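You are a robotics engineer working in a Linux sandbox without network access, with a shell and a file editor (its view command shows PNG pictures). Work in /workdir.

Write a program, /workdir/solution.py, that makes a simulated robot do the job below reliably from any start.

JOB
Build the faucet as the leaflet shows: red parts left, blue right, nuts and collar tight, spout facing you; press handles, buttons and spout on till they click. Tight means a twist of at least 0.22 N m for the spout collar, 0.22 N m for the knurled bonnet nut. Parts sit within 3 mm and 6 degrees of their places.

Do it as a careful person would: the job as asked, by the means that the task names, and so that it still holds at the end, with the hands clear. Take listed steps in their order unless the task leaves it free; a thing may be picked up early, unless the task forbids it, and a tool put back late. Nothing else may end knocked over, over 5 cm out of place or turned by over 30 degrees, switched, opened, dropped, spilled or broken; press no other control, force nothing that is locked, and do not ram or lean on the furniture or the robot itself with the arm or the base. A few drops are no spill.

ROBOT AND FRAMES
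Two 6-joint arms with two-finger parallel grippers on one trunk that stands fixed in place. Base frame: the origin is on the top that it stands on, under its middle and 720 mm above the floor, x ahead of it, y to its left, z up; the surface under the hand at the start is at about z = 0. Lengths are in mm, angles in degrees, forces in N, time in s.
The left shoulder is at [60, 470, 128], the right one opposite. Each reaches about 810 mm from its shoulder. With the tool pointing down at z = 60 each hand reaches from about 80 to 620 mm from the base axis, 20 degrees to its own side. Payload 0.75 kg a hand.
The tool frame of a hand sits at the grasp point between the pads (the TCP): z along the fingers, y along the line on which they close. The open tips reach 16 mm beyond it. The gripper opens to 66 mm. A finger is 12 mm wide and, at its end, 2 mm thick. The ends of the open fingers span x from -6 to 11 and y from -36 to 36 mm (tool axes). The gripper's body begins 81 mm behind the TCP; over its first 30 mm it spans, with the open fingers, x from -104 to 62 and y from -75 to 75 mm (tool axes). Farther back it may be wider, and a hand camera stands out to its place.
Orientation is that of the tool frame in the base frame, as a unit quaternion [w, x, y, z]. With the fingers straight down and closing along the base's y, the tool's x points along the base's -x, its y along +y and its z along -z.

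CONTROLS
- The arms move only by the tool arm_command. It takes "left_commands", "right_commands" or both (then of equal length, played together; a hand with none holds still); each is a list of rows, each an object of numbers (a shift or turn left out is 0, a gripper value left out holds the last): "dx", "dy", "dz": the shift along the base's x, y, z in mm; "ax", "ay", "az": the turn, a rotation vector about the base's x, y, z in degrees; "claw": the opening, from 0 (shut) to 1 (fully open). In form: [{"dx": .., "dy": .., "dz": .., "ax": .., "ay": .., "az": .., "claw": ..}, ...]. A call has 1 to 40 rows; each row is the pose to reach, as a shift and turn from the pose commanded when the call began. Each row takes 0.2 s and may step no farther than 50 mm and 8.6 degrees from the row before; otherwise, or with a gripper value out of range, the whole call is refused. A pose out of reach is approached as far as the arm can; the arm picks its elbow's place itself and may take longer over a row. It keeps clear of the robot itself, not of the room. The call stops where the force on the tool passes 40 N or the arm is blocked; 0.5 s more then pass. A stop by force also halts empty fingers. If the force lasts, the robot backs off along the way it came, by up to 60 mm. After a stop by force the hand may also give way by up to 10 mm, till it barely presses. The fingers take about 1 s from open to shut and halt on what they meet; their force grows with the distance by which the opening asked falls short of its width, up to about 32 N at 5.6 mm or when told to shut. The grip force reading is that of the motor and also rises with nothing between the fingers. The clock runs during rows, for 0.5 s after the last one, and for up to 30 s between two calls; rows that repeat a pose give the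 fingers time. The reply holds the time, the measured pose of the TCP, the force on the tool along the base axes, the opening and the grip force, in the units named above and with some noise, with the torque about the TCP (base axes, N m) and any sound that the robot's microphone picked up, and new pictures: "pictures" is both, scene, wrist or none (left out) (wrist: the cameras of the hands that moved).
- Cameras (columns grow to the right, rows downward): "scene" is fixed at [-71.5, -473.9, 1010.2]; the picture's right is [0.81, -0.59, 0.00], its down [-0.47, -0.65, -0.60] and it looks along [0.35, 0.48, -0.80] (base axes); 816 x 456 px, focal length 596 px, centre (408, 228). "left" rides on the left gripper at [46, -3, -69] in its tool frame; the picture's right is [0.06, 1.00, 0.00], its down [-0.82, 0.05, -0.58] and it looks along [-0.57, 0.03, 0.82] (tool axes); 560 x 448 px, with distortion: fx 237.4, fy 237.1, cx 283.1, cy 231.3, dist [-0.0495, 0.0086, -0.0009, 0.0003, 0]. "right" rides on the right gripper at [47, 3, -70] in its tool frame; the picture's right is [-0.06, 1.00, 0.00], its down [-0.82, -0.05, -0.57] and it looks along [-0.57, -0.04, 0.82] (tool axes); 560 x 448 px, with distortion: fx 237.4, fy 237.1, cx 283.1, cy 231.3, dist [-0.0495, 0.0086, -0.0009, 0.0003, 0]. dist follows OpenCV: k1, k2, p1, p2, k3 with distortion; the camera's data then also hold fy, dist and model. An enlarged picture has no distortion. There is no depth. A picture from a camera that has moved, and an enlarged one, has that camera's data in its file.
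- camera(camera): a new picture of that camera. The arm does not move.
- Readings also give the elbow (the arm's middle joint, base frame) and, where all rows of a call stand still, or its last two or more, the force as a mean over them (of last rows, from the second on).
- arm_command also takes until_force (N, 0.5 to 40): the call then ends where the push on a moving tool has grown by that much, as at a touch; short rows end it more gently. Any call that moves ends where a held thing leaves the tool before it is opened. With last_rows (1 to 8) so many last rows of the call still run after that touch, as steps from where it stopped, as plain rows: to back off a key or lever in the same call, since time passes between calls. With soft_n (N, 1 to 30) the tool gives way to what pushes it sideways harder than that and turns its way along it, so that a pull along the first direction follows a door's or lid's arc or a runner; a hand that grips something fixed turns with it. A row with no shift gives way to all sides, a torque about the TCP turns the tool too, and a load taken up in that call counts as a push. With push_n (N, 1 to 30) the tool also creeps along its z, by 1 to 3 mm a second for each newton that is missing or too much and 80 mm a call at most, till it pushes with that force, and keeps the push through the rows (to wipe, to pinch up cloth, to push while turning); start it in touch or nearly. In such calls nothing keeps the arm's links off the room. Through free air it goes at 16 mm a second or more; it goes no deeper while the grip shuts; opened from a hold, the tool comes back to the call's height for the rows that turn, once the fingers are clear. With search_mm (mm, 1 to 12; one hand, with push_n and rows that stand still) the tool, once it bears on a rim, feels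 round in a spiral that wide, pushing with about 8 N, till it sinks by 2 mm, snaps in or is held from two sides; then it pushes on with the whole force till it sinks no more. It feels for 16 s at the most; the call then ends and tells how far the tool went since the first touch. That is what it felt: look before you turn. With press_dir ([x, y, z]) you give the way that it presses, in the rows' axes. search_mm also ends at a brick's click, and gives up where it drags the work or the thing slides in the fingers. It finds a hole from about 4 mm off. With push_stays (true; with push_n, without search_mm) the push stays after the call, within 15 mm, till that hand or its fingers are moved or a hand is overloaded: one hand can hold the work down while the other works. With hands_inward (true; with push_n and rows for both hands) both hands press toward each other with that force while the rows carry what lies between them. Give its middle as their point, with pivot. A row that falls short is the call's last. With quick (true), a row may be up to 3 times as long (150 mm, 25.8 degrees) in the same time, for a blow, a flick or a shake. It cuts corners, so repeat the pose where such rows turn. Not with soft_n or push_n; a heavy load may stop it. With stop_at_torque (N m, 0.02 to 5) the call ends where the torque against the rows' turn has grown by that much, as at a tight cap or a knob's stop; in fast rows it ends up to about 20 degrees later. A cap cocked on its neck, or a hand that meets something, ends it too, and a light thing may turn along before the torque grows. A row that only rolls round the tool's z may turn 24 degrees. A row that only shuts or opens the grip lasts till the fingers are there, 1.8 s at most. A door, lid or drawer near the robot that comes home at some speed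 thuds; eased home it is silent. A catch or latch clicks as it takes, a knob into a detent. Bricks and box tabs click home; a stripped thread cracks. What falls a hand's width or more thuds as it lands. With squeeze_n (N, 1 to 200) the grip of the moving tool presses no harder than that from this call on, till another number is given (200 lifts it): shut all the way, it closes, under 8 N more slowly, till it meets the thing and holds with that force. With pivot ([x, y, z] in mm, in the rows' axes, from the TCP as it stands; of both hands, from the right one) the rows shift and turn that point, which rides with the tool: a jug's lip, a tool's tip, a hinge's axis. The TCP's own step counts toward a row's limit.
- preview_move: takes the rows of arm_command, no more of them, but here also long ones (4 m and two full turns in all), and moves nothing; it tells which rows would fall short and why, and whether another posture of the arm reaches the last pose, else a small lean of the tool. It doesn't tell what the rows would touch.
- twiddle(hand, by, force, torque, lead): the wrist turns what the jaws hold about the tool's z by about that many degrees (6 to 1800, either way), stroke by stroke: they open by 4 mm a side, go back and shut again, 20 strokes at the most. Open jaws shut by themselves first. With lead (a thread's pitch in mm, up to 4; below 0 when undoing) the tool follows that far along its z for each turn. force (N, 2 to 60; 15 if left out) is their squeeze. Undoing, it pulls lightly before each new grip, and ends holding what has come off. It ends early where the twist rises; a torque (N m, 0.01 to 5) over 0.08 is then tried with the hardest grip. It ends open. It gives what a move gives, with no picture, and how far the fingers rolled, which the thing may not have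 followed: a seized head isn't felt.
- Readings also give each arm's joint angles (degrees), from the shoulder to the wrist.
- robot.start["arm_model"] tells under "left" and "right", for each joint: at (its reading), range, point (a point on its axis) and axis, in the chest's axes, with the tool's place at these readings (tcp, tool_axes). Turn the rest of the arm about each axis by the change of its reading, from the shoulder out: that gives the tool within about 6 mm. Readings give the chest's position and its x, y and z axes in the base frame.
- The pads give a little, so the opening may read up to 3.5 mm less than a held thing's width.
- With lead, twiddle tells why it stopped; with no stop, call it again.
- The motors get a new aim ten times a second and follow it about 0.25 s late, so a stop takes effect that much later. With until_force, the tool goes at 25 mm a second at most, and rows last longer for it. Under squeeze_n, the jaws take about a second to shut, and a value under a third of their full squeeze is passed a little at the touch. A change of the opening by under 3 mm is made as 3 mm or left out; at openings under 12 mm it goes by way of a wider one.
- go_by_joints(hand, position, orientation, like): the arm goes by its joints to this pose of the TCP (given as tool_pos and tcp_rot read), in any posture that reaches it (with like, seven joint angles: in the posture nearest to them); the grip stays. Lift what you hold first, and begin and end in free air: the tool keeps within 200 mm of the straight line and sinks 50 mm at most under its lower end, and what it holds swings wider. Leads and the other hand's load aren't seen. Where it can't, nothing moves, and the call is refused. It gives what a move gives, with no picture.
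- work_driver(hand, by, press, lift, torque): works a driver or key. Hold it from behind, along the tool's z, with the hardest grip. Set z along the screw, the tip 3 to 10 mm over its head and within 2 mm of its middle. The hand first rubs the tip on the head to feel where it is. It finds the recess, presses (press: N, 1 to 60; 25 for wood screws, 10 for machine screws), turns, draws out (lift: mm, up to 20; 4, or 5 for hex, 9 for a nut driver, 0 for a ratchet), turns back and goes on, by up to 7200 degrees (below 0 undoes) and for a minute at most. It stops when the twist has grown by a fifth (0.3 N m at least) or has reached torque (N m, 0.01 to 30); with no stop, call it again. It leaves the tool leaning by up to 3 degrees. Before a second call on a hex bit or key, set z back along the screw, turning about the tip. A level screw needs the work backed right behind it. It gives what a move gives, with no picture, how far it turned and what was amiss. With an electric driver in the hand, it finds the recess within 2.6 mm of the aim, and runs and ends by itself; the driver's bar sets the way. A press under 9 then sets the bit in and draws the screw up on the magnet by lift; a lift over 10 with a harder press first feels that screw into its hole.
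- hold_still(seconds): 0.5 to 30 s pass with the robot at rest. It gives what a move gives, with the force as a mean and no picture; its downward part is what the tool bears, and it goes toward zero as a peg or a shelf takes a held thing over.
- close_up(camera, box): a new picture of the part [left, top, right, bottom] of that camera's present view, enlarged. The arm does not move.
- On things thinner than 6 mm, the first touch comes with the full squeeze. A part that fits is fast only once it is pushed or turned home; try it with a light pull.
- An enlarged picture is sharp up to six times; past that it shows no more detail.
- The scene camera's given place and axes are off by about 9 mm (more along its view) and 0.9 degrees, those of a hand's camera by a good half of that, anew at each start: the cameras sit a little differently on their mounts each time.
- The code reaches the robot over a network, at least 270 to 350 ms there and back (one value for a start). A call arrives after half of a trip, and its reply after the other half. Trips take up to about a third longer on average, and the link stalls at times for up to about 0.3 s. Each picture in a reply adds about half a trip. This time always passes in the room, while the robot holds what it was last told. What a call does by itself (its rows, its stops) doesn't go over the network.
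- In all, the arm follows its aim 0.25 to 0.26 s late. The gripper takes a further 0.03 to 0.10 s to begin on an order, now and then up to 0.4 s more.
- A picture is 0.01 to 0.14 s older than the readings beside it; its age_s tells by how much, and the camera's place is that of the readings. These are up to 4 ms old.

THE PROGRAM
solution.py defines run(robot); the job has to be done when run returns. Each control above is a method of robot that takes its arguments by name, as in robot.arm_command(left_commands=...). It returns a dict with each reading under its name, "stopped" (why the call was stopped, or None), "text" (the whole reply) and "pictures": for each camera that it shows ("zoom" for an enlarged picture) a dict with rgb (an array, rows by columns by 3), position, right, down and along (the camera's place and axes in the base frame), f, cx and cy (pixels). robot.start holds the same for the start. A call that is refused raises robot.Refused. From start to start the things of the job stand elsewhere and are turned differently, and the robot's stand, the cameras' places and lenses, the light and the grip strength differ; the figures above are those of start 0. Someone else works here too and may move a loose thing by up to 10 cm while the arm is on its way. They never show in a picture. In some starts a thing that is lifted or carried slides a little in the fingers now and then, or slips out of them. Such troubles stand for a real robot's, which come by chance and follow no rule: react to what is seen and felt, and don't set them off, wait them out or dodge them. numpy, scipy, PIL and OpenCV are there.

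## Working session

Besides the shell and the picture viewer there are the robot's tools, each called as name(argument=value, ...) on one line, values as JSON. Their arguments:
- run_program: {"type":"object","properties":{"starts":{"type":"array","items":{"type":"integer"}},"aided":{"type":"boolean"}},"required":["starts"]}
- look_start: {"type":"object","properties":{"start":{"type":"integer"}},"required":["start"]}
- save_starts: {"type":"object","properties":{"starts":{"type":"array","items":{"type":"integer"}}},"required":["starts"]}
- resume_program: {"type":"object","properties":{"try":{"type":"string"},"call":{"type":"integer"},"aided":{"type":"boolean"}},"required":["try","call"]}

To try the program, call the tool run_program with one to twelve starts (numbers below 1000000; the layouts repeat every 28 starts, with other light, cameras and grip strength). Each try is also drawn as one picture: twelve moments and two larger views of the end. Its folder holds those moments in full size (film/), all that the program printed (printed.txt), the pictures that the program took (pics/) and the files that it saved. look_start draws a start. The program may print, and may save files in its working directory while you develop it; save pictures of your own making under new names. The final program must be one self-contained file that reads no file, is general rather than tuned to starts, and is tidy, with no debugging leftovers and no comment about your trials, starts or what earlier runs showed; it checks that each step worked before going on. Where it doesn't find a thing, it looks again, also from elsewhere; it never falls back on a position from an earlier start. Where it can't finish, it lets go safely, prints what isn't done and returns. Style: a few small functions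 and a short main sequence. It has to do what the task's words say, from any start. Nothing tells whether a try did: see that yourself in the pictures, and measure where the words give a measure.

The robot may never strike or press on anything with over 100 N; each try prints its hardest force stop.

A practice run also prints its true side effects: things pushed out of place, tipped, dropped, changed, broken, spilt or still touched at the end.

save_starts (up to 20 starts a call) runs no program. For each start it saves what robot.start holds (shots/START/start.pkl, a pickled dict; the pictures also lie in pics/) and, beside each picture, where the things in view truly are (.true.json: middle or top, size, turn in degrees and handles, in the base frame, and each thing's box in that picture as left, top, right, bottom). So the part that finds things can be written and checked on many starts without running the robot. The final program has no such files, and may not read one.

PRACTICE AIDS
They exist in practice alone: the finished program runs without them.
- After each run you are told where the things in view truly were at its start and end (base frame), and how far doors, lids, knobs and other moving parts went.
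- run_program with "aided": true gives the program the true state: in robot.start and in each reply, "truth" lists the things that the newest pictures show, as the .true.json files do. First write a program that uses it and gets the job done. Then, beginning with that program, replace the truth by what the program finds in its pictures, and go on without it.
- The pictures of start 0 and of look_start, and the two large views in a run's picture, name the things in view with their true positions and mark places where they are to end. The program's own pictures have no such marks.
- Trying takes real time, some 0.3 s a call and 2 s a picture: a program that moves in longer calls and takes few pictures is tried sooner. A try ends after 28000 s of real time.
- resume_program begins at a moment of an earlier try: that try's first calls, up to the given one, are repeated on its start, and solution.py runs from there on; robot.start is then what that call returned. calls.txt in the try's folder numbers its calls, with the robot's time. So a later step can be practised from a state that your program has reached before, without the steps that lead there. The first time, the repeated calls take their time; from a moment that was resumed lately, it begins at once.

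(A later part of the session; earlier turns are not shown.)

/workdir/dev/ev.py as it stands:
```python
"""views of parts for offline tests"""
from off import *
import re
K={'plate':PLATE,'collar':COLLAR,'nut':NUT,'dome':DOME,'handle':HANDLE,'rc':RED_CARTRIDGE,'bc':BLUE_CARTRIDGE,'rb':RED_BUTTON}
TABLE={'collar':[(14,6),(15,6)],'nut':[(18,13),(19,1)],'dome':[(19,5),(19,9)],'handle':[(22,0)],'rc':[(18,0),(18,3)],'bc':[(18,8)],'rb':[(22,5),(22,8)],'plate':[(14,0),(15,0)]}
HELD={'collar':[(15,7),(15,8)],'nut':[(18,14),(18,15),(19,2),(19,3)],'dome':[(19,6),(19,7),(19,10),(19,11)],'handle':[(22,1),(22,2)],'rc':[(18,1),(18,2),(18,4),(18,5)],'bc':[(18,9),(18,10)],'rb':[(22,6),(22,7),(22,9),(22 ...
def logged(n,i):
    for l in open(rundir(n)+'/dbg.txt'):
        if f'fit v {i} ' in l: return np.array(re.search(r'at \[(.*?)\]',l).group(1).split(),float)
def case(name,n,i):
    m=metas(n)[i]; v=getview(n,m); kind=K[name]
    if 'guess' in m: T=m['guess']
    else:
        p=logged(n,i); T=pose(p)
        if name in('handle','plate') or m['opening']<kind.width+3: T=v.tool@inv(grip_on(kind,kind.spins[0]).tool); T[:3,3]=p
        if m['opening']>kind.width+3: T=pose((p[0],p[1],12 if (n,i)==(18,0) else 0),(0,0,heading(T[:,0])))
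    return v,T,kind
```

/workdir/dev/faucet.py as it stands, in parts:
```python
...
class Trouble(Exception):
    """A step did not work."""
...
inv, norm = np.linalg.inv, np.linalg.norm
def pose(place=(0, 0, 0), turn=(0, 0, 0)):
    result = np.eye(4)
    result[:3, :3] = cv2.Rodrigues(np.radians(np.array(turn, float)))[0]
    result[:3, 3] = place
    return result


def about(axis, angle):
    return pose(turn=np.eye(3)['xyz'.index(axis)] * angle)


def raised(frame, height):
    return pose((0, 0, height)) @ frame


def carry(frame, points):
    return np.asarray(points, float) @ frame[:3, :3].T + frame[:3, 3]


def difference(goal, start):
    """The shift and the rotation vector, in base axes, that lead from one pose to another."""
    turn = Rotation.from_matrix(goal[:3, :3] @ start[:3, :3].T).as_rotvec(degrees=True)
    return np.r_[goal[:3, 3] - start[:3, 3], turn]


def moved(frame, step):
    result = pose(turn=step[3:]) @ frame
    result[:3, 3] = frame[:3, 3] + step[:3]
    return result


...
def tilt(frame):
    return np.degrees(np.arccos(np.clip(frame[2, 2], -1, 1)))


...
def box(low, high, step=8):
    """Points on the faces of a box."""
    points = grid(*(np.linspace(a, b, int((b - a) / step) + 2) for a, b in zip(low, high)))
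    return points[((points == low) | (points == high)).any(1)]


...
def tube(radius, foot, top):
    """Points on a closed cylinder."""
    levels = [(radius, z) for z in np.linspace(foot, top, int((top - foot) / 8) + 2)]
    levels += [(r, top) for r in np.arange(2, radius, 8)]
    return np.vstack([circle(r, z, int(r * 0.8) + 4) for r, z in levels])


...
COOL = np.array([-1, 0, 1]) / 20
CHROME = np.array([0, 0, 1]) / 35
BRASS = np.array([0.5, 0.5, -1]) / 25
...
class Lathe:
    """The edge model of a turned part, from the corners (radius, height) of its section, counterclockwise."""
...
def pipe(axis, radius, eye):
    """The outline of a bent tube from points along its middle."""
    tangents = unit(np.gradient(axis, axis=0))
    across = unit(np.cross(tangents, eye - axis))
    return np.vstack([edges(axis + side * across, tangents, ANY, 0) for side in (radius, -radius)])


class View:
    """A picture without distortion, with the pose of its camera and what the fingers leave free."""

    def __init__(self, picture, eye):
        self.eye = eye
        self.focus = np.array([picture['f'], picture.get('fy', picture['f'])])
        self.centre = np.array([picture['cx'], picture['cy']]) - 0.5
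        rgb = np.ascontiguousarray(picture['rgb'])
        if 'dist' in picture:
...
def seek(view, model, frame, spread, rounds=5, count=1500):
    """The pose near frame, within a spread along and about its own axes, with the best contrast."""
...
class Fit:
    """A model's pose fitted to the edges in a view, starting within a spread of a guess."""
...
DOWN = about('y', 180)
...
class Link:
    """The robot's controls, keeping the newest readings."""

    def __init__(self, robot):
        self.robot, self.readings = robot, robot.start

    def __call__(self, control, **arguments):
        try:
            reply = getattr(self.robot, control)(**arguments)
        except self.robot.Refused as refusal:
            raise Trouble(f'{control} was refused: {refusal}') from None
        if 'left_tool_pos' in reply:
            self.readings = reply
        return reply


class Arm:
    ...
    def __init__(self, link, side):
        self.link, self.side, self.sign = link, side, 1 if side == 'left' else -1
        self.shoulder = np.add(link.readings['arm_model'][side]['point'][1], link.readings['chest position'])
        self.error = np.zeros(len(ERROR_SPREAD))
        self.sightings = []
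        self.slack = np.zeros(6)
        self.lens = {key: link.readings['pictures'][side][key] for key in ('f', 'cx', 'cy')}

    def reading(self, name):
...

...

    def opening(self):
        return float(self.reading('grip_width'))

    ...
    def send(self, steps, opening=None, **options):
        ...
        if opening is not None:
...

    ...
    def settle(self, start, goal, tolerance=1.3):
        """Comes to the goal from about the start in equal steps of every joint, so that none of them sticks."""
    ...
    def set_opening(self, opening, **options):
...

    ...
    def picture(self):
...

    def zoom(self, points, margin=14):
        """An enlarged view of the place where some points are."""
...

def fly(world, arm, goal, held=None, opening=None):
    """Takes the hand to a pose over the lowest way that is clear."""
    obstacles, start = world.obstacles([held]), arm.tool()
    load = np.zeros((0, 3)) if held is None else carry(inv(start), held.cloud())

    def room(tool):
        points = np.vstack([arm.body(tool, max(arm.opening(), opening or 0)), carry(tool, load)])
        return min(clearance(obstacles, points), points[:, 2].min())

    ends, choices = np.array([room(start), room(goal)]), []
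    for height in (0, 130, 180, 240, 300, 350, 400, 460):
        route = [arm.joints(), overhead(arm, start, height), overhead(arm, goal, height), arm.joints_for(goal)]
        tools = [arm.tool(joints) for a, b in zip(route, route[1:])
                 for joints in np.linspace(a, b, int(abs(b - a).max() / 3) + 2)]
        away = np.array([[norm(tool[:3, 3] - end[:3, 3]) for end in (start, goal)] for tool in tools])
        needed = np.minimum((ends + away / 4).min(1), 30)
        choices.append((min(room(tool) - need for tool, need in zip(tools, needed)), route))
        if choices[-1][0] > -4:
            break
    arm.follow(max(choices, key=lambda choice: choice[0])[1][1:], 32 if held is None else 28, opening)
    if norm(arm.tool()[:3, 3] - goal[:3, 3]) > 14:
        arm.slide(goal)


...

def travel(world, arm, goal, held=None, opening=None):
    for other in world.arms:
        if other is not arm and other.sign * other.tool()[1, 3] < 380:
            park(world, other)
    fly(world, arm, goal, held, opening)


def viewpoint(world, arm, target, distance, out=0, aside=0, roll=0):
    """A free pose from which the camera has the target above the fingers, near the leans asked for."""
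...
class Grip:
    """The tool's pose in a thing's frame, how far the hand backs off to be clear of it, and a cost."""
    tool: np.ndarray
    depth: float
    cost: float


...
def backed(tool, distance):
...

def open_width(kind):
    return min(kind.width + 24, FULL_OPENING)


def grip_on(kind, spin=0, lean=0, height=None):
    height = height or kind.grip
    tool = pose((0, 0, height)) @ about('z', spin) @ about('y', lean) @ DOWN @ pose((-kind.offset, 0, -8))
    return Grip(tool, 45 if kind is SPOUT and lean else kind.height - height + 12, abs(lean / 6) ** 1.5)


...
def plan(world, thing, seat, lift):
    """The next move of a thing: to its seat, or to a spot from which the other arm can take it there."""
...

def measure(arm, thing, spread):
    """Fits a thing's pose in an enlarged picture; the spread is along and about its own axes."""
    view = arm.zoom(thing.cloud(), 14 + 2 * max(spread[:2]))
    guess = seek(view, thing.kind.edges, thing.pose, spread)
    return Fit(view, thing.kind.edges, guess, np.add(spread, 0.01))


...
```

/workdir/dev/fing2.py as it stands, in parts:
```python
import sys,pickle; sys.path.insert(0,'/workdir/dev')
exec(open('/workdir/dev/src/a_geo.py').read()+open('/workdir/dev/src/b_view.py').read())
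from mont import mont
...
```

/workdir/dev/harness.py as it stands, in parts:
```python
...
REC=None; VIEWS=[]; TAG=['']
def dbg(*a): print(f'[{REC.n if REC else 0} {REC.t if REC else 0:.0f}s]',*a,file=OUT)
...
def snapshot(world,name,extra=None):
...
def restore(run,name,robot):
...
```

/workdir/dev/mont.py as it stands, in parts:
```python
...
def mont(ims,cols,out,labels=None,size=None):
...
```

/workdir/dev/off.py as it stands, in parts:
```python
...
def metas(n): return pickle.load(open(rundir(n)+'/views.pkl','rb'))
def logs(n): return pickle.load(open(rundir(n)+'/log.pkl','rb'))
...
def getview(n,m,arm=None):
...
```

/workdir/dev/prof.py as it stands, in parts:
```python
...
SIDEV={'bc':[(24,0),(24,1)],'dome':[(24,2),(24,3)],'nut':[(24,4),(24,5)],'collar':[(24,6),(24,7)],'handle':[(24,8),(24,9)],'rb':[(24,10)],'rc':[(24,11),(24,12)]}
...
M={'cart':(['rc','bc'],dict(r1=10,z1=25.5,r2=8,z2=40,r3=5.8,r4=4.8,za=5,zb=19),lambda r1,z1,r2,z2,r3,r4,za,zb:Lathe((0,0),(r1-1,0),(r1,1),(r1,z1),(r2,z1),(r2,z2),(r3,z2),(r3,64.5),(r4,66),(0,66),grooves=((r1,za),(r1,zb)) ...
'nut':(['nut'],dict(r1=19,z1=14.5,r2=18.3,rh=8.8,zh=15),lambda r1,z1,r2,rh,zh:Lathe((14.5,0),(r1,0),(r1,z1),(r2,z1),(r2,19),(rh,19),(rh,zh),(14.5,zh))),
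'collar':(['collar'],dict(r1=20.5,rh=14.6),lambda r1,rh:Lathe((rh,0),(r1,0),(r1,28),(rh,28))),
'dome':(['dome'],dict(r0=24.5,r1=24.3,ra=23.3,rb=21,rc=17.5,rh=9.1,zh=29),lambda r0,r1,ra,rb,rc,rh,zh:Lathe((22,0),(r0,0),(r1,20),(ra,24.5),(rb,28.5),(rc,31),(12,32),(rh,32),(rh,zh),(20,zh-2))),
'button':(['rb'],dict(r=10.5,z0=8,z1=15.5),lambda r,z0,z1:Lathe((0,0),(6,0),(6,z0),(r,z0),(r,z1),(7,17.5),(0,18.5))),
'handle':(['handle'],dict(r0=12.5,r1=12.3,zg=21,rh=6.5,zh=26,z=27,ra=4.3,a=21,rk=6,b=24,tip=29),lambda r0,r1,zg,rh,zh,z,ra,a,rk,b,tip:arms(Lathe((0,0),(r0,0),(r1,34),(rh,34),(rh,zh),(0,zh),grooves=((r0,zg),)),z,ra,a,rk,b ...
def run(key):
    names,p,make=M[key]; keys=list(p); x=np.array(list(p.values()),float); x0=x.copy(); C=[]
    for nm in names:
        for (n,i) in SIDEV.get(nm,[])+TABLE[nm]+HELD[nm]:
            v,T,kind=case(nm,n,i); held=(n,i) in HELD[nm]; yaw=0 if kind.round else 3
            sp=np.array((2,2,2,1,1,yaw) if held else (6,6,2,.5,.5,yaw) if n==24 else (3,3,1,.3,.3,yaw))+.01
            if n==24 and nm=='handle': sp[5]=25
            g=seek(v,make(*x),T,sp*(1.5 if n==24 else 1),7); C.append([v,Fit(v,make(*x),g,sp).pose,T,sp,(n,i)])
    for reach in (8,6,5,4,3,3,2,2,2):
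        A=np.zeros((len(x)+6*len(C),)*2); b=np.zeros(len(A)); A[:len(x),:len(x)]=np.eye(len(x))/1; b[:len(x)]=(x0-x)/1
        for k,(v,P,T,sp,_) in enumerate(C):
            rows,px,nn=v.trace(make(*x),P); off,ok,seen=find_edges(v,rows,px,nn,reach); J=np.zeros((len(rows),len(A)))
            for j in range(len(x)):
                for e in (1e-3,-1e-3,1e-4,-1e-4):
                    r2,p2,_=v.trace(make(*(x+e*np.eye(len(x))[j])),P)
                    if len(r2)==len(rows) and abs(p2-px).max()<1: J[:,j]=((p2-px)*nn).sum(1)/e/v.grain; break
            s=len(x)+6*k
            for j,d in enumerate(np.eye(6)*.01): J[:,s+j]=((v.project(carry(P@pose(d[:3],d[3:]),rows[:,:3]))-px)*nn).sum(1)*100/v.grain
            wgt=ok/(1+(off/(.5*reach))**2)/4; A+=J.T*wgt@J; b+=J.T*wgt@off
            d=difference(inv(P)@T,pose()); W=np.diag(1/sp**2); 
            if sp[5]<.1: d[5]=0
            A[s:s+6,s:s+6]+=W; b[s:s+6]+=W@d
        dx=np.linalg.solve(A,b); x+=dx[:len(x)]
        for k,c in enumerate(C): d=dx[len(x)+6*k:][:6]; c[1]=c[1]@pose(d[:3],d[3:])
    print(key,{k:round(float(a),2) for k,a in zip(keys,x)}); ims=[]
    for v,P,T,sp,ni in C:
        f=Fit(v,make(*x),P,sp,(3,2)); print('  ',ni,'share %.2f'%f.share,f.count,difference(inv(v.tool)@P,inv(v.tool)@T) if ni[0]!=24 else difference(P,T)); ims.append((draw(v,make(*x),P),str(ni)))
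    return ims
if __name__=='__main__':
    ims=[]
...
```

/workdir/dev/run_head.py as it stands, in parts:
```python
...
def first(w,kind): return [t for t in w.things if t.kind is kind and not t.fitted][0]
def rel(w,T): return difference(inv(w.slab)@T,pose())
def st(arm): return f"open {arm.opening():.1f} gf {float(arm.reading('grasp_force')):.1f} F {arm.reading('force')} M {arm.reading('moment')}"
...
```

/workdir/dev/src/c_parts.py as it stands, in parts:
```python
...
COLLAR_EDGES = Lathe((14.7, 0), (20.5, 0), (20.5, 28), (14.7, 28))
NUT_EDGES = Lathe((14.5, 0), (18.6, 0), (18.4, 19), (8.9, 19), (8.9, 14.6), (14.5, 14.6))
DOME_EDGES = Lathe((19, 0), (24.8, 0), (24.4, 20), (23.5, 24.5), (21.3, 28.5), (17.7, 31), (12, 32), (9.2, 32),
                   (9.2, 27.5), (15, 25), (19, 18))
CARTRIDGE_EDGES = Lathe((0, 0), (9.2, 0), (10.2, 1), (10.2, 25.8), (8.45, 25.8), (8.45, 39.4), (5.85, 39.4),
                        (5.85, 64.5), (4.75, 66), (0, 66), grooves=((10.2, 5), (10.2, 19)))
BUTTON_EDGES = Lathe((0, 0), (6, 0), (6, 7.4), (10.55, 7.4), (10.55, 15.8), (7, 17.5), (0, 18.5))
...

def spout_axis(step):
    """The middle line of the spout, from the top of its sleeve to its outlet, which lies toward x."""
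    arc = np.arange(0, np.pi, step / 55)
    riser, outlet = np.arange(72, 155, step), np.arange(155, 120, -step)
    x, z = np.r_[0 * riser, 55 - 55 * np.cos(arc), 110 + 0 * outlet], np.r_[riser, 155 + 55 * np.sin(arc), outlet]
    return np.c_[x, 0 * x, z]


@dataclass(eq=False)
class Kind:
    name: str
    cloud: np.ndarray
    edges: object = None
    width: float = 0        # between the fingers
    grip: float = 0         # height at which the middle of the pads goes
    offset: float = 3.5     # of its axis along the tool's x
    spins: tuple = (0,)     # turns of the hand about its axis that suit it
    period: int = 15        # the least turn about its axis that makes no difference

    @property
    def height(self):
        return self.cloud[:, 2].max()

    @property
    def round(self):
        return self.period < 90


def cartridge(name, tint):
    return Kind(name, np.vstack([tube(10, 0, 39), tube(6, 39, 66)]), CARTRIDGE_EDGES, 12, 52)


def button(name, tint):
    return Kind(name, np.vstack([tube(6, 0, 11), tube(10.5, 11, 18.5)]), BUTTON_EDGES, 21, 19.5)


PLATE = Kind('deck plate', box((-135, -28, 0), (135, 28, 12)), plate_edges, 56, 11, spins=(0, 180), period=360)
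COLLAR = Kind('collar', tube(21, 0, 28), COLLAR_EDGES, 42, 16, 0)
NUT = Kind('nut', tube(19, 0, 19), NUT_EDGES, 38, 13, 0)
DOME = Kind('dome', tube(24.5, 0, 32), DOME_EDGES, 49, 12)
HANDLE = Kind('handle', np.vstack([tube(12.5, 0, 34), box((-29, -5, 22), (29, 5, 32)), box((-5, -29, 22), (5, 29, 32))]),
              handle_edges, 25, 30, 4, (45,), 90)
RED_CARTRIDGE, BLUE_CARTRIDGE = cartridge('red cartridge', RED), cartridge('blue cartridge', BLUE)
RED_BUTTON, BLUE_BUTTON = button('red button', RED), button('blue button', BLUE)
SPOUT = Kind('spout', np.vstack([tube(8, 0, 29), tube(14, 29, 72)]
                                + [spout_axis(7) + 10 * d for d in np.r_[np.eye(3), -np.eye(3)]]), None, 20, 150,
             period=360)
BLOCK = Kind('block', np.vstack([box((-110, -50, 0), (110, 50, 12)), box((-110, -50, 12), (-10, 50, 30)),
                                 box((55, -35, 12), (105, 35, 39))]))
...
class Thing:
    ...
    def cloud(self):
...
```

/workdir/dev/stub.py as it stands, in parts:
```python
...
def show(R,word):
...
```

View /workdir/out/s.jpg

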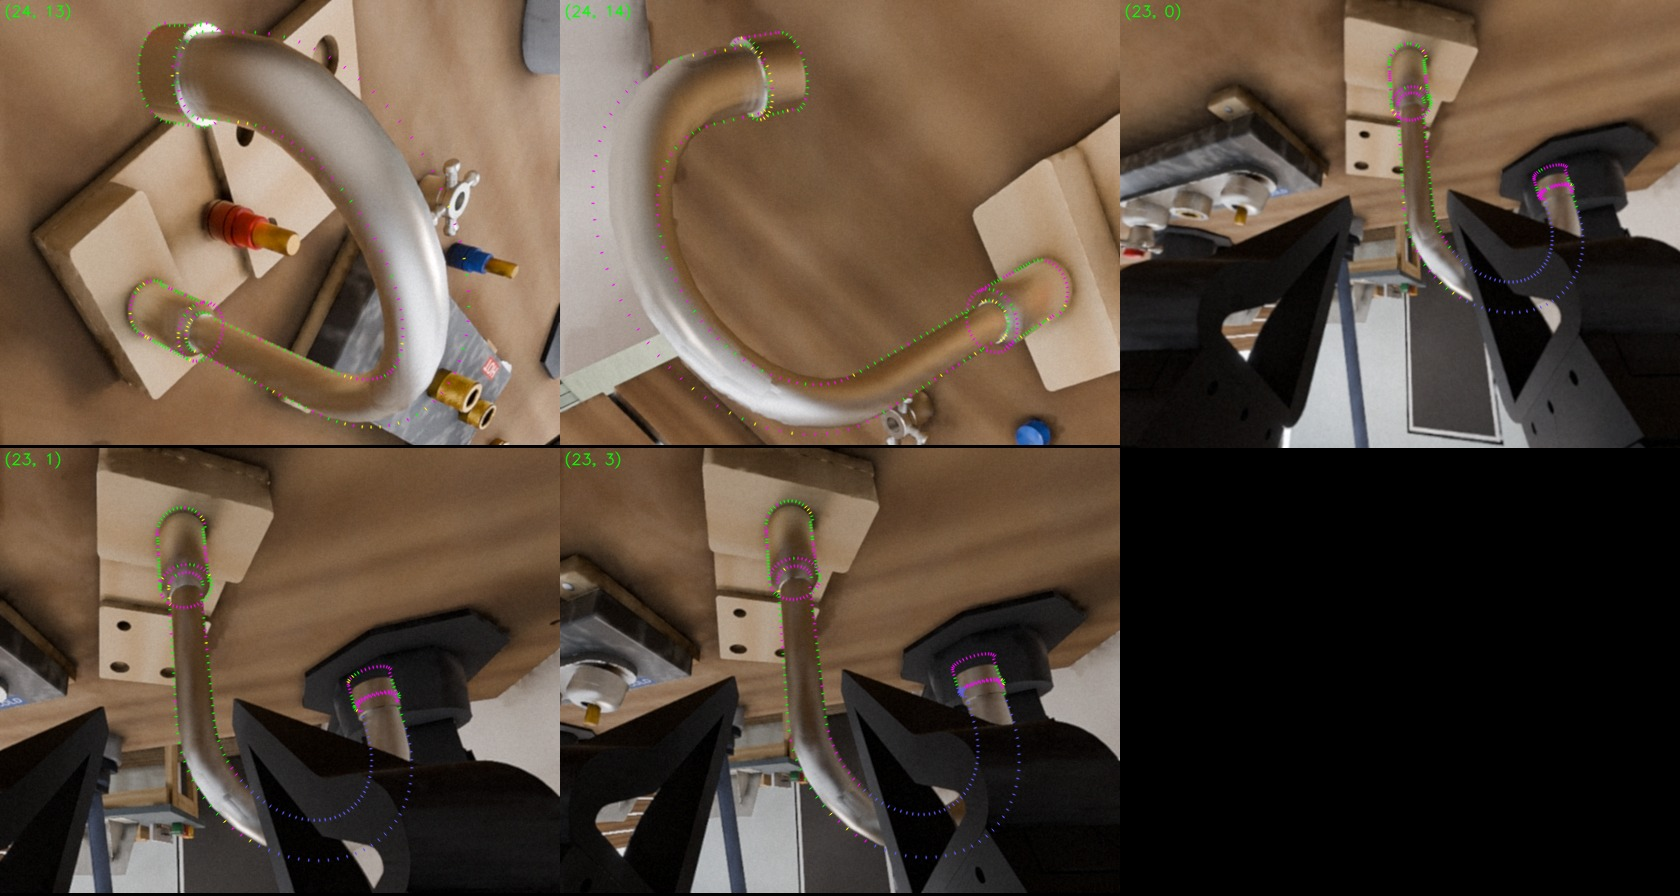

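```bash
cd /workdir && cat > /tmp/a.py <<'E'
import prof
from prof import *
def make(rs,zs,zt,rt,R,zc,ra,za,zb,Rz):
    S=Lathe((0,29),(rs,29),(rs,zs),(rt+1,zt),(0,zt)); A=Lathe((0,0),(ra,0),(ra,za-zb),(rt,za-zb),(rt,25),(0,25))
    arc=np.linspace(0,np.pi,44); riser=np.linspace(78,zc,20)[:-1]; o=np.linspace(zc,za+1,3)[1:]
    x,z=np.r_[0*riser,R-R*np.cos(arc),2*R+0*o],np.r_[riser,zc+Rz*np.sin(arc),o]; axis=np.c_[x,0*x,z]
    def m(eye):
        a=A(eye-(2*R,0,zb)); a=a[a[:,2]<za-zb+.1]; a[:,:3]+=(2*R,0,zb); s=S(eye); s=s[s[:,2]<zs+.1]
        return np.vstack([s,a,pipe(axis,rt,eye)])
    return m
SP=F.SPOUT; K['sp']=SP; TABLE['sp']=[]; HELD['sp']=[]; SIDEV['sp']=[(24,13),(24,14),(23,0),(23,1),(23,3)]
def case(name,n,i):
    m=metas(n)[i]; return getview(n,m),about('z',0.42)@pose((347,-279.5,10),(0,0,-121))@about('y',2),SP
prof.case=case
src=open('/workdir/dev/prof.py').read().replace('if n==24 else (3,3','if n>=23 else (3,3').replace('ni[0]!=24','ni[0]<23').replace('(6,6,2,.5,.5,yaw)','(3,3,1,.7,.7,2)').replace('(8,6,5,4,3,3,2,2,2)','(14,12,10,8,8,6,5,4,3,3,2,2,2)').replace('np.eye(len(x))/1; b[:len(x)]=(x0-x)/1','np.eye(len(x))/25; b[:len(x)]=(x0-x)/25'); src=src[src.index('def run'):src.index("if __name__")]; exec(src,prof.__dict__)
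for R,zc,zb,Rz in ((55,155,125,45),(50,150,125,50),(55,146,122,55)):
    M['sp']=(['sp'],dict(rs=14,zs=62,zt=75,rt=9,R=R,zc=zc,ra=11,za=zb+14,zb=zb,Rz=Rz),make)
    r=prof.run('sp')
mont([i for i,_ in r],3,'/workdir/out/s.jpg',[l for _,l in r],(560,448))
E
dev/py /tmp/a.py
```

```text
sp {'rs': 13.77, 'zs': 69.16, 'zt': 75.0, 'rt': 8.9, 'R': 54.68, 'zc': 154.15, 'ra': 10.49, 'za': 142.29, 'zb': 125.57, 'Rz': 54.61}
   (24, 13) share 0.69 182 [-3.14 -0.51  0.   -0.31  0.58 -0.15]
   (24, 14) share 0.63 166 [-1.53 -0.74  0.29 -0.37  0.18 -0.66]
   (23, 0) share 0.57 108 [ 0.6  -0.65 -0.03 -0.48  0.05 -0.77]
   (23, 1) share 0.67 130 [ 0.15 -0.66 -0.19 -0.49 -0.03 -0.66]
   (23, 3) share 0.65 110 [-0.08 -0.53 -0.39 -0.46 -0.07 -0.55]
sp {'rs': 13.77, 'zs': 69.91, 'zt': 75.0, 'rt': 8.87, 'R': 50.94, 'zc': 156.03, 'ra': 9.84, 'za': 144.61, 'zb': 128.98, 'Rz': 50.63}
   (24, 13) share 0.44 125 [-2.95 -2.04  0.4  -0.47  0.54 -2.74]
   (24, 14) share 0.40 114 [-3.5   0.31 -0.73 -0.47  0.13  7.78]
   (23, 0) share 0.58 123 [ 1.18 -0.88  0.93 -0.45  0.24  2.14]
   (23, 1) share 0.53 115 [ 0.77 -0.15 -0.66 -0.14  0.22  2.29]
   (23, 3) share 0.61 117 [ 0.04 -0.51 -0.29 -0.42  0.1   2.44]
sp {'rs': 13.79, 'zs': 69.72, 'zt': 75.0, 'rt': 8.9, 'R': 54.69, 'zc': 153.53, 'ra': 10.47, 'za': 142.18, 'zb': 125.45, 'Rz': 55.29}
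   (24, 13) share 0.71 188 [-3.09 -0.77 -0.1  -0.41  0.58 -0.21]
   (24, 14) share 0.61 161 [-1.5  -0.8   0.34 -0.41  0.15 -0.64]
   (23, 0) share 0.60 116 [ 0.79 -0.7   0.08 -0.49  0.02 -0.83]
   (23, 1) share 0.70 137 [ 0.15 -0.67 -0.08 -0.54 -0.11 -0.56]
   (23, 3) share 0.67 114 [-0.   -0.6  -0.33 -0.46  0.04 -0.66]
```

View /workdir/out/s.jpg

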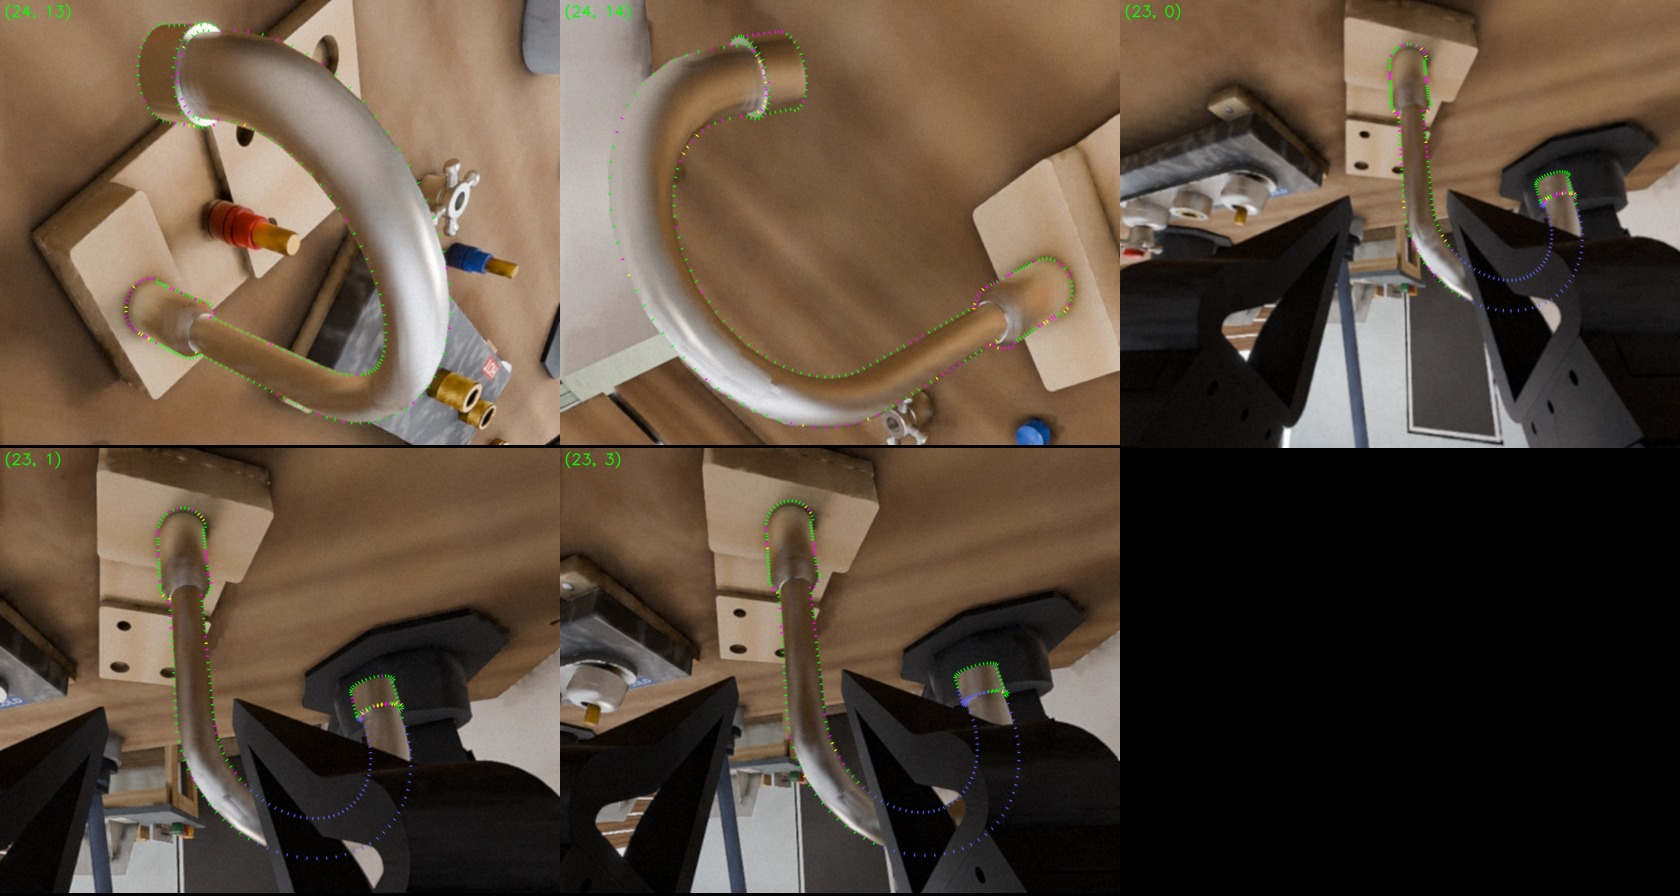

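```bash
cd /workdir && cat > /tmp/a.py <<'E'
from off import *
for run in (15,16,18,19,20,21,22):
  for n,name,kw,r in logs(run):
    if name=='twiddle' or 'search_mm' in kw or r.get('heard'):
        ex={k:v for k,v in r.items() if k not in('text','truth') and not any(k.endswith(e) for e in('tool_pos','tcp_rot','_force','_moment','grip_width','joint angles','elbow','chest position','chest axes'))}
        print(run,n,name,{k:v for k,v in kw.items() if 'commands' not in k and k!='press_dir'},ex)
E
dev/py /tmp/a.py | cut -c1-420
```

```text
15 104 arm_command {'push_n': 8, 'search_mm': 4} {'stopped': 'stopped in row 3 (left hand): it sank and bears again, or is held from two sides; the commanded pose is now the measured one', 'time': 282.9, 'left_mean force': [1.37, -3.34, 8.3], 'right_mean force': [1.24, 0.16, 0.64], "left joints allow a turn about the tool's z of": [140.0, -200.0], 'the left tool went since the first touch': [-2.5, 4.6, -40.9], 'stopp
15 133 arm_command {'push_n': 8, 'search_mm': 4} {'stopped': 'stopped in row 3 (left hand): it sank and bears again, or is held from two sides; the commanded pose is now the measured one', 'time': 330.3, 'left_mean force': [1.36, -1.85, 7.52], 'right_mean force': [0.33, -0.02, 0.12], "left joints allow a turn about the tool's z of": [140.0, -200.0], 'the left tool went since the first touch': [0.7, 0.4, -6.0], 'stopp
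15 136 twiddle {'hand': 'left', 'by': 90, 'force': 15, 'torque': 0.3, 'lead': 1.5} {'stopped': None, 'time': 340.8, 'left_mean force': [-3.02, 5.52, -1.62], 'right_mean force': [0.26, -0.07, 0.17], 'fingers rolled': 90.0, 'strokes': 2}
15 138 twiddle {'hand': 'left', 'by': 360, 'force': 15, 'torque': 0.3, 'lead': 1.5} {'stopped': None, 'time': 390.2, 'left_mean force': [-0.91, 1.21, -0.49], 'right_mean force': [0.03, 0.09, 0.12], 'fingers rolled': 360.0, 'strokes': 5}
15 140 twiddle {'hand': 'left', 'by': 720, 'force': 15, 'torque': 0.3, 'lead': 1.5} {'stopped': None, 'time': 465.4, 'left_mean force': [4.22, -7.27, 1.36], 'right_mean force': [0.04, -0.15, -0.02], 'fingers rolled': 512.0, 'strokes': 5}
16 144 twiddle {'hand': 'left', 'by': 720, 'force': 15, 'torque': 0.3, 'lead': 1.5} {'stopped': 'the twist at the wrist rose to the torque asked for', 'time': 520.2, 'left_mean force': [-2.26, 3.97, -1.45], 'right_mean force': [0.02, 0.06, -0.11], 'fingers rolled': 230.0, 'strokes': 4}
16 146 twiddle {'hand': 'left', 'by': 720, 'force': 15, 'torque': 0.3, 'lead': 1.5} {'stopped': 'the twist at the wrist rose to the torque asked for', 'time': 535.1, 'left_mean force': [-1.9, 3.97, -1.4], 'right_mean force': [0.12, 0.13, 0.08], 'fingers rolled': 10.0, 'strokes': 2}
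16 148 twiddle {'hand': 'left', 'by': 360, 'force': 15, 'torque': 0.3, 'lead': 1.5} {'stopped': 'the twist at the wrist rose to the torque asked for', 'time': 560.2, 'left_mean force': [0.11, -0.12, -0.52], 'right_mean force': [0.06, -0.19, -0.15], 'fingers rolled': 39.0, 'strokes': 2}
18 200 arm_command {'push_n': 8, 'search_mm': 4} {'stopped': None, 'time': 676.0, 'left_mean force': [1.04, 1.23, 10.59], 'right_mean force': [0.95, 0.3, 0.15], "left joints allow a turn about the tool's z of": [170.0, -180.0], 'the left tool went since the first touch': [0.8, -0.7, -1.2]}
18 223 arm_command {'push_n': 8, 'search_mm': 4} {'stopped': None, 'time': 731.0, 'left_mean force': [1.54, -0.2, 0.23], 'right_mean force': [1.63, 1.03, 10.33], "right joints allow a turn about the tool's z of": [170.0, -170.0], 'the right tool went since the first touch': [-2.6, -2.2, -1.5]}
18 247 arm_command {'push_n': 8, 'search_mm': 4} {'stopped': 'stopped in row 3 (left hand): it sank and bears again, or is held from two sides; the commanded pose is now the measured one', 'time': 774.5, 'left_mean force': [0.15, 1.2, 6.65], 'right_mean force': [2.03, 0.44, 1.15], "left joints allow a turn about the tool's z of": [140.0, -210.0], 'the left tool went since the first touch': [0.8, 0.7, -8.6], 'stopped 
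18 250 arm_command {'push_n': 8, 'search_mm': 4} {'stopped': None, 'time': 793.0, 'left_mean force': [-1.59, -2.71, 10.8], 'right_mean force': [0.64, 0.13, 0.21], "left joints allow a turn about the tool's z of": [130.0, -210.0], 'the left tool went since the first touch': [0.0, 1.1, -2.4]}
19 253 twiddle {'hand': 'left', 'by': 1080, 'force': 15, 'torque': 0.32, 'lead': 1.5} {'stopped': None, 'time': 870.1, 'left_mean force': [4.1, -5.58, 1.6], 'right_mean force': [-0.4, 0.09, -0.29], 'fingers rolled': 604.0, 'strokes': 5}
19 255 twiddle {'hand': 'left', 'by': 1080, 'force': 15, 'torque': 0.32, 'lead': 1.5} {'stopped': 'the twist at the wrist rose to the torque asked for', 'time': 964.5, 'left_mean force': [1.08, -1.88, 1.19], 'right_mean force': [0.08, 0.12, -0.06], 'fingers rolled': 484.0, 'strokes': 6}
19 284 arm_command {'push_n': 8, 'search_mm': 4} {'stopped': 'stopped in row 3 (left hand): it sank and bears again, or is held from two sides; the commanded pose is now the measured one', 'time': 1025.6, 'left_mean force': [3.1, -4.92, 8.79], 'right_mean force': [0.03, 0.04, -0.02], "left joints allow a turn about the tool's z of": [270.0, -70.0], 'the left tool went since the first touch': [1.4, -1.7, -11.5], 'stop
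19 286 twiddle {'hand': 'left', 'by': 1080, 'force': 15, 'torque': 0.32, 'lead': 1.5} {'stopped': None, 'time': 1088.8, 'left_mean force': [-5.63, 10.36, 1.57], 'right_mean force': [-0.13, 0.03, 0.08], 'fingers rolled': 253.0, 'strokes': 5}
19 288 twiddle {'hand': 'left', 'by': 1080, 'force': 15, 'torque': 0.32, 'lead': 1.5} {'stopped': 'the arm has no room for the strokes', 'time': 1118.6, 'fingers rolled': 3.0, 'strokes': 3}
19 311 arm_command {'push_n': 8, 'search_mm': 4} {'stopped': 'stopped in row 3 (left hand): it sank and bears again, or is held from two sides; the commanded pose is now the measured one', 'time': 1165.5, 'left_mean force': [0.67, -1.42, 8.37], 'right_mean force': [0.04, 0.04, -0.02], "left joints allow a turn about the tool's z of": [140.0, -210.0], 'the left tool went since the first touch': [2.1, 0.1, -16.9], 'sto
21 358 arm_command {'push_n': 8, 'search_mm': 3} {'stopped': None, 'time': 1252.2, 'left_mean force': [-0.09, -1.55, 11.42], 'right_mean force': [-0.01, 0.08, -0.06], "left joints allow a turn about the tool's z of": [220.0, -120.0], 'the left tool went since the first touch': [0.8, 0.2, -1.8]}
22 383 arm_command {'push_n': 10, 'search_mm': 3} {'stopped': 'stopped in row 3 (left hand): it sank and bears again, or is held from two sides; the commanded pose is now the measured one', 'time': 1299.9, 'left_mean force': [1.6, -1.41, 10.97], 'right_mean force': [0.04, -0.03, 0.01], "left joints allow a turn about the tool's z of": [180.0, -160.0], 'the left tool went since the first touch': [0.1, 3.2, -20.1], 'st
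22 385 arm_command {'push_n': 15} {'stopped': None, 'time': 1304.2, 'left_mean force': [-2.96, 3.71, 16.93], 'right_mean force': [-0.05, 0.08, 0.07], "left joints allow a turn about the tool's z of": [180.0, -160.0], 'heard': 'snap'}
22 433 arm_command {} {'stopped': None, 'time': 1402.7, "left joints allow a turn about the tool's z of": [180.0, -160.0], 'heard': 'snap'}
22 436 arm_command {'push_n': 10, 'search_mm': 3} {'stopped': None, 'time': 1420.8, 'left_mean force': [1.85, -0.24, 11.99], 'right_mean force': [1.2, 0.19, 0.52], "left joints allow a turn about the tool's z of": [180.0, -160.0], 'the left tool went since the first touch': [0.0, -0.1, -0.8]}
```

```bash
cd /workdir && python3 - <<'E'
p='/workdir/dev/src/b_view.py'; s=open(p).read()
s=s.replace('''class View:''','''def placed(model, frame):
    """An edge model moved to a pose."""
    def rows_from(eye):
        rows = model(carry(inv(frame), eye))
        turn = frame[:3, :3].T
        return np.hstack([carry(frame, rows[:, :3]), rows[:, 3:6] @ turn, rows[:, 6:9], rows[:, 9:] @ turn])
    return rows_from


class View:''')
open(p,'w').write(s)

p='/workdir/dev/src/c_parts.py'; s=open(p).read()
old=s[s.index("def spout_axis"):s.index("@dataclass(eq=False)")]
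new='''def spout_axis(step):
    """The middle line of the spout, from the top of its sleeve to its outlet, which lies toward x."""
    arc, riser = np.arange(0, np.pi + 0.15, step / 55), np.arange(78, 154, step)
    x, z = np.r_[0 * riser, 55 - 55 * np.cos(arc)], np.r_[riser, 154.5 + 55 * np.sin(arc)]
    return np.c_[x, 0 * x, z]


SLEEVE_EDGES = Lathe((0, 29.5), (13.8, 29.5), (13.8, 69.5), (11.5, 74), (0, 79))
OUTLET_EDGES = placed(Lathe((0, 0), (10.5, 0), (10.5, 16.5), (8.9, 16.5), (0, 30)), pose((110, 0, 126)))


def spout_edges(eye):
    return np.vstack([SLEEVE_EDGES(eye), OUTLET_EDGES(eye), pipe(spout_axis(4), 8.9, eye)])


'''
s=s.replace(old,new)
old=s[s.index("@dataclass(eq=False)"):s.index("BLOCK = Kind")]
new='''@dataclass(eq=False)
class Kind:
    name: str
    cloud: np.ndarray
    edges: object = None
    width: float = 0        # what the opening reads when it is held
    grip: float = 0         # height at which the middle of the pads goes
    offset: float = 3.5     # of its axis along the tool's x
    spins: tuple = (0,)     # turns of the hand about its axis that suit it
    period: int = 15        # the least turn about its axis that makes no difference

    @property
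    def height(self):
        return self.cloud[:, 2].max()

    @property
    def round(self):
        return self.period < 90


def cartridge(name):
    return Kind(name, np.vstack([tube(10, 0, 39), tube(6, 39, 66)]), CARTRIDGE_EDGES, 10.5, 52)


def button(name):
    return Kind(name, np.vstack([tube(6, 0, 7), tube(10.5, 7, 18.5)]), BUTTON_EDGES, 19.3, 18)


PLATE = Kind('deck plate', box((-135, -28, 0), (135, 28, 12)), plate_edges, 55.2, 11, spins=(0, 180), period=360)
COLLAR = Kind('collar', tube(21, 0, 28), COLLAR_EDGES, 40.3, 16, 0)
NUT = Kind('nut', tube(19, 0, 19), NUT_EDGES, 36.3, 13, 0)
DOME = Kind('dome', tube(24.5, 0, 32), DOME_EDGES, 48.1, 12)
HANDLE = Kind('handle', np.vstack([tube(12.5, 0, 34), box((-29, -5, 21), (29, 5, 31)), box((-5, -29, 21), (5, 29, 31))]),
              handle_edges, 26.3, 30, 4, (45,), 90)
RED_CARTRIDGE, BLUE_CARTRIDGE = cartridge('red cartridge'), cartridge('blue cartridge')
RED_BUTTON, BLUE_BUTTON = button('red button'), button('blue button')
SPOUT = Kind('spout', np.vstack([tube(8, 0, 29), tube(14, 29, 72), tube(10.5, 126, 143) + (110, 0, 0)]
                                + [spout_axis(7) + 9 * d for d in np.r_[np.eye(3), -np.eye(3)]]),
             spout_edges, 17, 150, period=360)
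'''
s=s.replace(old,new)
s=s.replace("CHROME = np","CHROME = np")
open(p,'w').write(s)

p='/workdir/dev/src/d_arm.py'; s=open(p).read()
s=s.replace('''    """The robot's controls, keeping the newest readings."""

    def __init__(self, robot):
        self.robot, self.readings = robot, robot.start
''','''    """The robot's controls, keeping the newest readings and counting the clicks heard."""

    def __init__(self, robot):
        self.robot, self.readings, self.clicks = robot, robot.start, 0
''').replace('''            self.readings = reply
        return reply
''','''            self.readings = reply
        self.clicks += 'snap' in str(reply.get('heard'))
        return reply
''')
s=s.replace('''        self.slack = np.zeros(6)
''','''        self.slack = np.zeros(6)
        self.load = self.hold = self.grip = None
''')
s=s.replace('''    def opening(self):
''','''    def load_pose(self):
        return self.tool() @ self.hold

    def opening(self):
''')
open(p,'w').write(s)

p='/workdir/dev/src/e_world.py'; s=open(p).read()
s=s.replace('''def fly(world, arm, goal, held=None, opening=None):
    """Takes the hand to a pose over the lowest way that is clear."""
    obstacles, start = world.obstacles([held]), arm.tool()
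    load = np.zeros((0, 3)) if held is None else carry(inv(start), held.cloud())
''','''def fly(world, arm, goal, opening=None):
    """Takes the hand to a pose over the lowest way that is clear."""
    obstacles, start = world.obstacles([arm.load]), arm.tool()
    load = carry(arm.hold, arm.load.kind.cloud) if arm.load else np.zeros((0, 3))
''').replace("32 if held is None else 28","28 if arm.load else 32").replace("    for height in (0, 130, 180, 240, 300, 350, 400, 460):","    for height in (0, 130, 180, 240, 300, 350, 400, 460)[int(norm(difference(goal, start)[:2]) > 60):]:")
s=s.replace("def travel(world, arm, goal, held=None, opening=None):","def travel(world, arm, goal, opening=None):").replace("    fly(world, arm, goal, held, opening)\n\n\ndef viewpoint","    fly(world, arm, goal, opening)\n\n\ndef viewpoint")
open(p,'w').write(s)

p='/workdir/dev/src/h_handle.py'; s=open(p).read()
s=s.replace('''    """The tool's pose in a thing's frame, how far the hand backs off to be clear of it, and a cost."""
    tool: np.ndarray
''','''    """The poses of tool and pads in a thing's frame, how far the hand backs off to be clear of it, and a cost."""
    tool: np.ndarray
    pads: np.ndarray
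''')
s=s.replace('''    tool = pose((0, 0, height)) @ about('z', spin) @ about('y', lean) @ DOWN @ pose((-kind.offset, 0, -8))
    return Grip(tool, 45 if''','''    pads = pose((0, 0, height), (0, 0, spin))
    tool = pads @ about('y', lean) @ DOWN @ pose((-kind.offset, 0, -8))
    return Grip(tool, pads, 45 if''')
s=s.replace("min(kind.width + 24,","min(kind.width + 25,")
s=s[:s.index("def measure(arm")]+'''def measure(arm, kind, frame, spread, origin=np.eye(4)):
    """Fits a thing's pose in an enlarged picture. The spread is along and about the axes of origin, in its frame."""
    view, model = arm.zoom(carry(frame, kind.cloud), 14 + 2 * max(spread[:2])), placed(kind.edges, inv(origin))
    fit = Fit(view, model, seek(view, model, frame @ origin, spread), np.add(spread, 0.01))
    fit.pose = fit.pose @ inv(origin)
    return fit


def check_load(arm):
    """Makes sure that the load is still between the fingers, and measures how it sits there."""
    kind = arm.load.kind
    if arm.opening() < kind.width - 5:
        raise Trouble(f'the {kind.name} has left the fingers')
    for slide, swing in ((1.5, 1.5), (6, 14)):
        fit = measure(arm, kind, arm.load_pose(), (slide, 0.7, slide, 0.2, swing, 0 if kind.round else 1.5), arm.grip.pads)
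        if fit.share > 0.45:
            arm.hold = inv(arm.tool()) @ fit.pose
            return
    raise Trouble(f'the {kind.name} sits badly in the fingers')


def close_on(arm, frame, grip):
    """Lowers the open fingers round a thing."""
    arm.slide(backed(frame @ grip.tool, 5), 6)
    arm.slide(frame @ grip.tool, 2)


def pick(world, thing, move):
    arm, kind, grip, thing.pose = move.arm, thing.kind, move.grip, move.source
    travel(world, arm, backed(thing.pose @ grip.tool, grip.depth + 25), open_width(kind))
    for spread in (6, 2, 2, 2):
        fit = measure(arm, kind, thing.pose, (spread, spread, 0.5, 0.3, 0.3, 0 if kind.round else spread / 2))
        if fit.share < 0.4:
            raise Trouble(f'the {kind.name} is not where it was seen')
        thing.pose = fit.pose
        if spread < 6 and norm((inv(thing.pose @ grip.tool) @ arm.tool())[:2, 3]) < 2:
            break
        arm.settle(*(backed(thing.pose @ grip.tool, grip.depth + more) for more in (24, 0)))
    close_on(arm, thing.pose, grip)
    arm.set_opening(0)
    arm.load, arm.hold, arm.grip = thing, inv(arm.tool()) @ thing.pose, grip
    arm.slide(raised(arm.tool(), 45 if kind is SPOUT else 30), 6)
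    check_load(arm)


def hover(world, arm, place):
    """Brings the load to just over a place."""
    travel(world, arm, raised(place, 28) @ inv(arm.hold))
    check_load(arm)
    arm.settle(*(raised(place, height) @ inv(arm.hold) for height in (25, 4)))


def press(arm, force, rows=3, **options):
    return arm.send([np.zeros(6)] * rows, push_n=force, press_dir=[0, 0, -1], **options)


def let_go(arm):
    arm.set_opening(open_width(arm.load.kind))
    arm.load = None
    arm.slide(backed(arm.tool(), arm.grip.depth + 25), 8)


def set_down(world, arm, spot):
    hover(world, arm, spot)
    press(arm, 2, 6)
    arm.load.pose = moved(spot, difference(arm.load_pose(), spot) * (1, 1, 0, 0, 0, 1))
    let_go(arm)
'''
open(p,'w').write(s)
E
cat > dev/src/i_build.py <<'E'


# ---------------------------------------------------------------- fitting the parts

@dataclass
class Seat:
    """Where a part goes: heights are those of its foot over the slab."""
    kind: Kind
    along: float
    home: float
    entry: float            # where it first meets the work
    rest: float = None      # where it comes to lie before it is screwed or pressed home
    turn: float = 0

    def pose(self, world):
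        return world.slab @ pose((0, self.along, self.home), (0, 0, self.turn))


def lower(arm, frame, rest):
    """Lowers the load along the axis of a frame to a height, feeling for the way wherever it bears on a rim."""
    def height():
        return (inv(frame) @ arm.load_pose())[2, 3]

    for _ in range(4):
        aim = height()
        while rest + 1.5 < height() < aim + 3.5:
            aim = max(height() - 7, rest - 1.5)
            arm.slide(raised(frame, aim) @ inv(arm.hold), 2.5)
        before = height()
        if before < rest + 2.5:
            return True
        press(arm, 8, search_mm=4)
        if height() > before - 1.5:
            return False
        frame = moved(frame, difference(arm.load_pose(), frame) * (1, 1, 0, 0, 0, 0))
    return height() < rest + 2.5
E
python3 dev/build.py
cat > dev/run_mech.py <<'E'
def tail(r): return {k:v for k,v in r.items() if k in('heard','fingers rolled','strokes') or 'went since' in k}
def wrapf(owner,name,after):
    old=getattr(owner,name)
    def f(*a,**k):
        pre=after(None,*a,**k); r=old(*a,**k); after((r,pre),*a,**k); return r
    setattr(owner,name,f)
def _settle(r,s,a,b,*k):
    if r is None: return H.REC.n
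    dbg('   settle',H.REC.n-r[1],difference(s.tool(),b))
def _slide(r,s,g,*a,**k):
    if r is None: return s.tool()
    dbg('      slide',difference(g,r[1])[:3],'miss',difference(s.tool(),g),'F',s.reading('force'),tail(r[0]))
def _press(r,arm,force,*a,**k):
    if r is None: return arm.tool(),H.REC.t
    dbg('   press',force,k,'%.0fs'%(H.REC.t-r[1][1]),'went',difference(arm.tool(),r[1][0]),st(arm),tail(r[0]))
def _check(r,arm):
    if r is None: return arm.hold
    dbg('   load',arm.load.kind.name,'change',difference(arm.hold,r[1]),'vs nominal',difference(arm.hold,inv(arm.grip.tool)),st(arm))
def _plan(r,w,thing,*a):
    if r is None: H.TAG[0]=thing.kind.name; return time.time()
    m,direct=r[0]; dbg('PLAN',thing.kind.name,thing.pose[:3,3],m.arm.side,direct,'cost %.1f'%m.cost,'lean %.0f'%(180-tilt(m.grip.tool)),m.goal[:3,3],'%.1fs'%(time.time()-r[1]))
wrapf(F.Arm,'settle',_settle); wrapf(F.Arm,'slide',_slide); wrapf(F,'press',_press); wrapf(F,'check_load',_check); wrapf(F,'plan',_plan)
from faucet import *
E
sed -i 's/for a in world.arms: a.slack=getattr(a,.slack.,np.zeros(6))/for a in world.arms: a.slack=getattr(a,"slack",np.zeros(6)); a.load=getattr(a,"load",None)/' dev/harness.py
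cat > /tmp/body.py <<'E'
def main(R):
    w,_=H.restore(22,'button',R)
    t=first(w,SPOUT)
    t.pose=about('z',0.42)@pose((347,-279.5,10),(0,0,-121))@about('y',2)
    S=Seat(SPOUT,0,11,40,turn=180); seat=S.pose(w)
    move,direct=plan(w,t,seat,60); arm=move.arm
    pick(w,t,move); dbg(stub.show(R,'goose'))
    hover(w,arm,raised(move.goal,29)); dbg(rel(w,arm.load_pose()),stub.show(R,'goose')); check_load(arm)
    H.snapshot(w,'spout_over')
    dbg(lower(arm,seat,5),rel(w,arm.load_pose()),stub.show(R,'goose'))
    for n in (12,20,28):
        if arm.link.clicks: break
        press(arm,n,15); dbg(rel(w,arm.load_pose()),stub.show(R,'goose'))
    r=arm.send([np.zeros(6)]*6,soft_n=1); dbg('soft',rel(w,arm.load_pose()),st(arm))
    press(arm,1,6)
    let_go(arm); dbg(stub.show(R,'goose')); arm.zoom(carry(seat,SPOUT.cloud))
    H.snapshot(w,'spout')
E
cat dev/run_head.py dev/run_mech.py /tmp/body.py > solution.py
```

```text
(no output)
```

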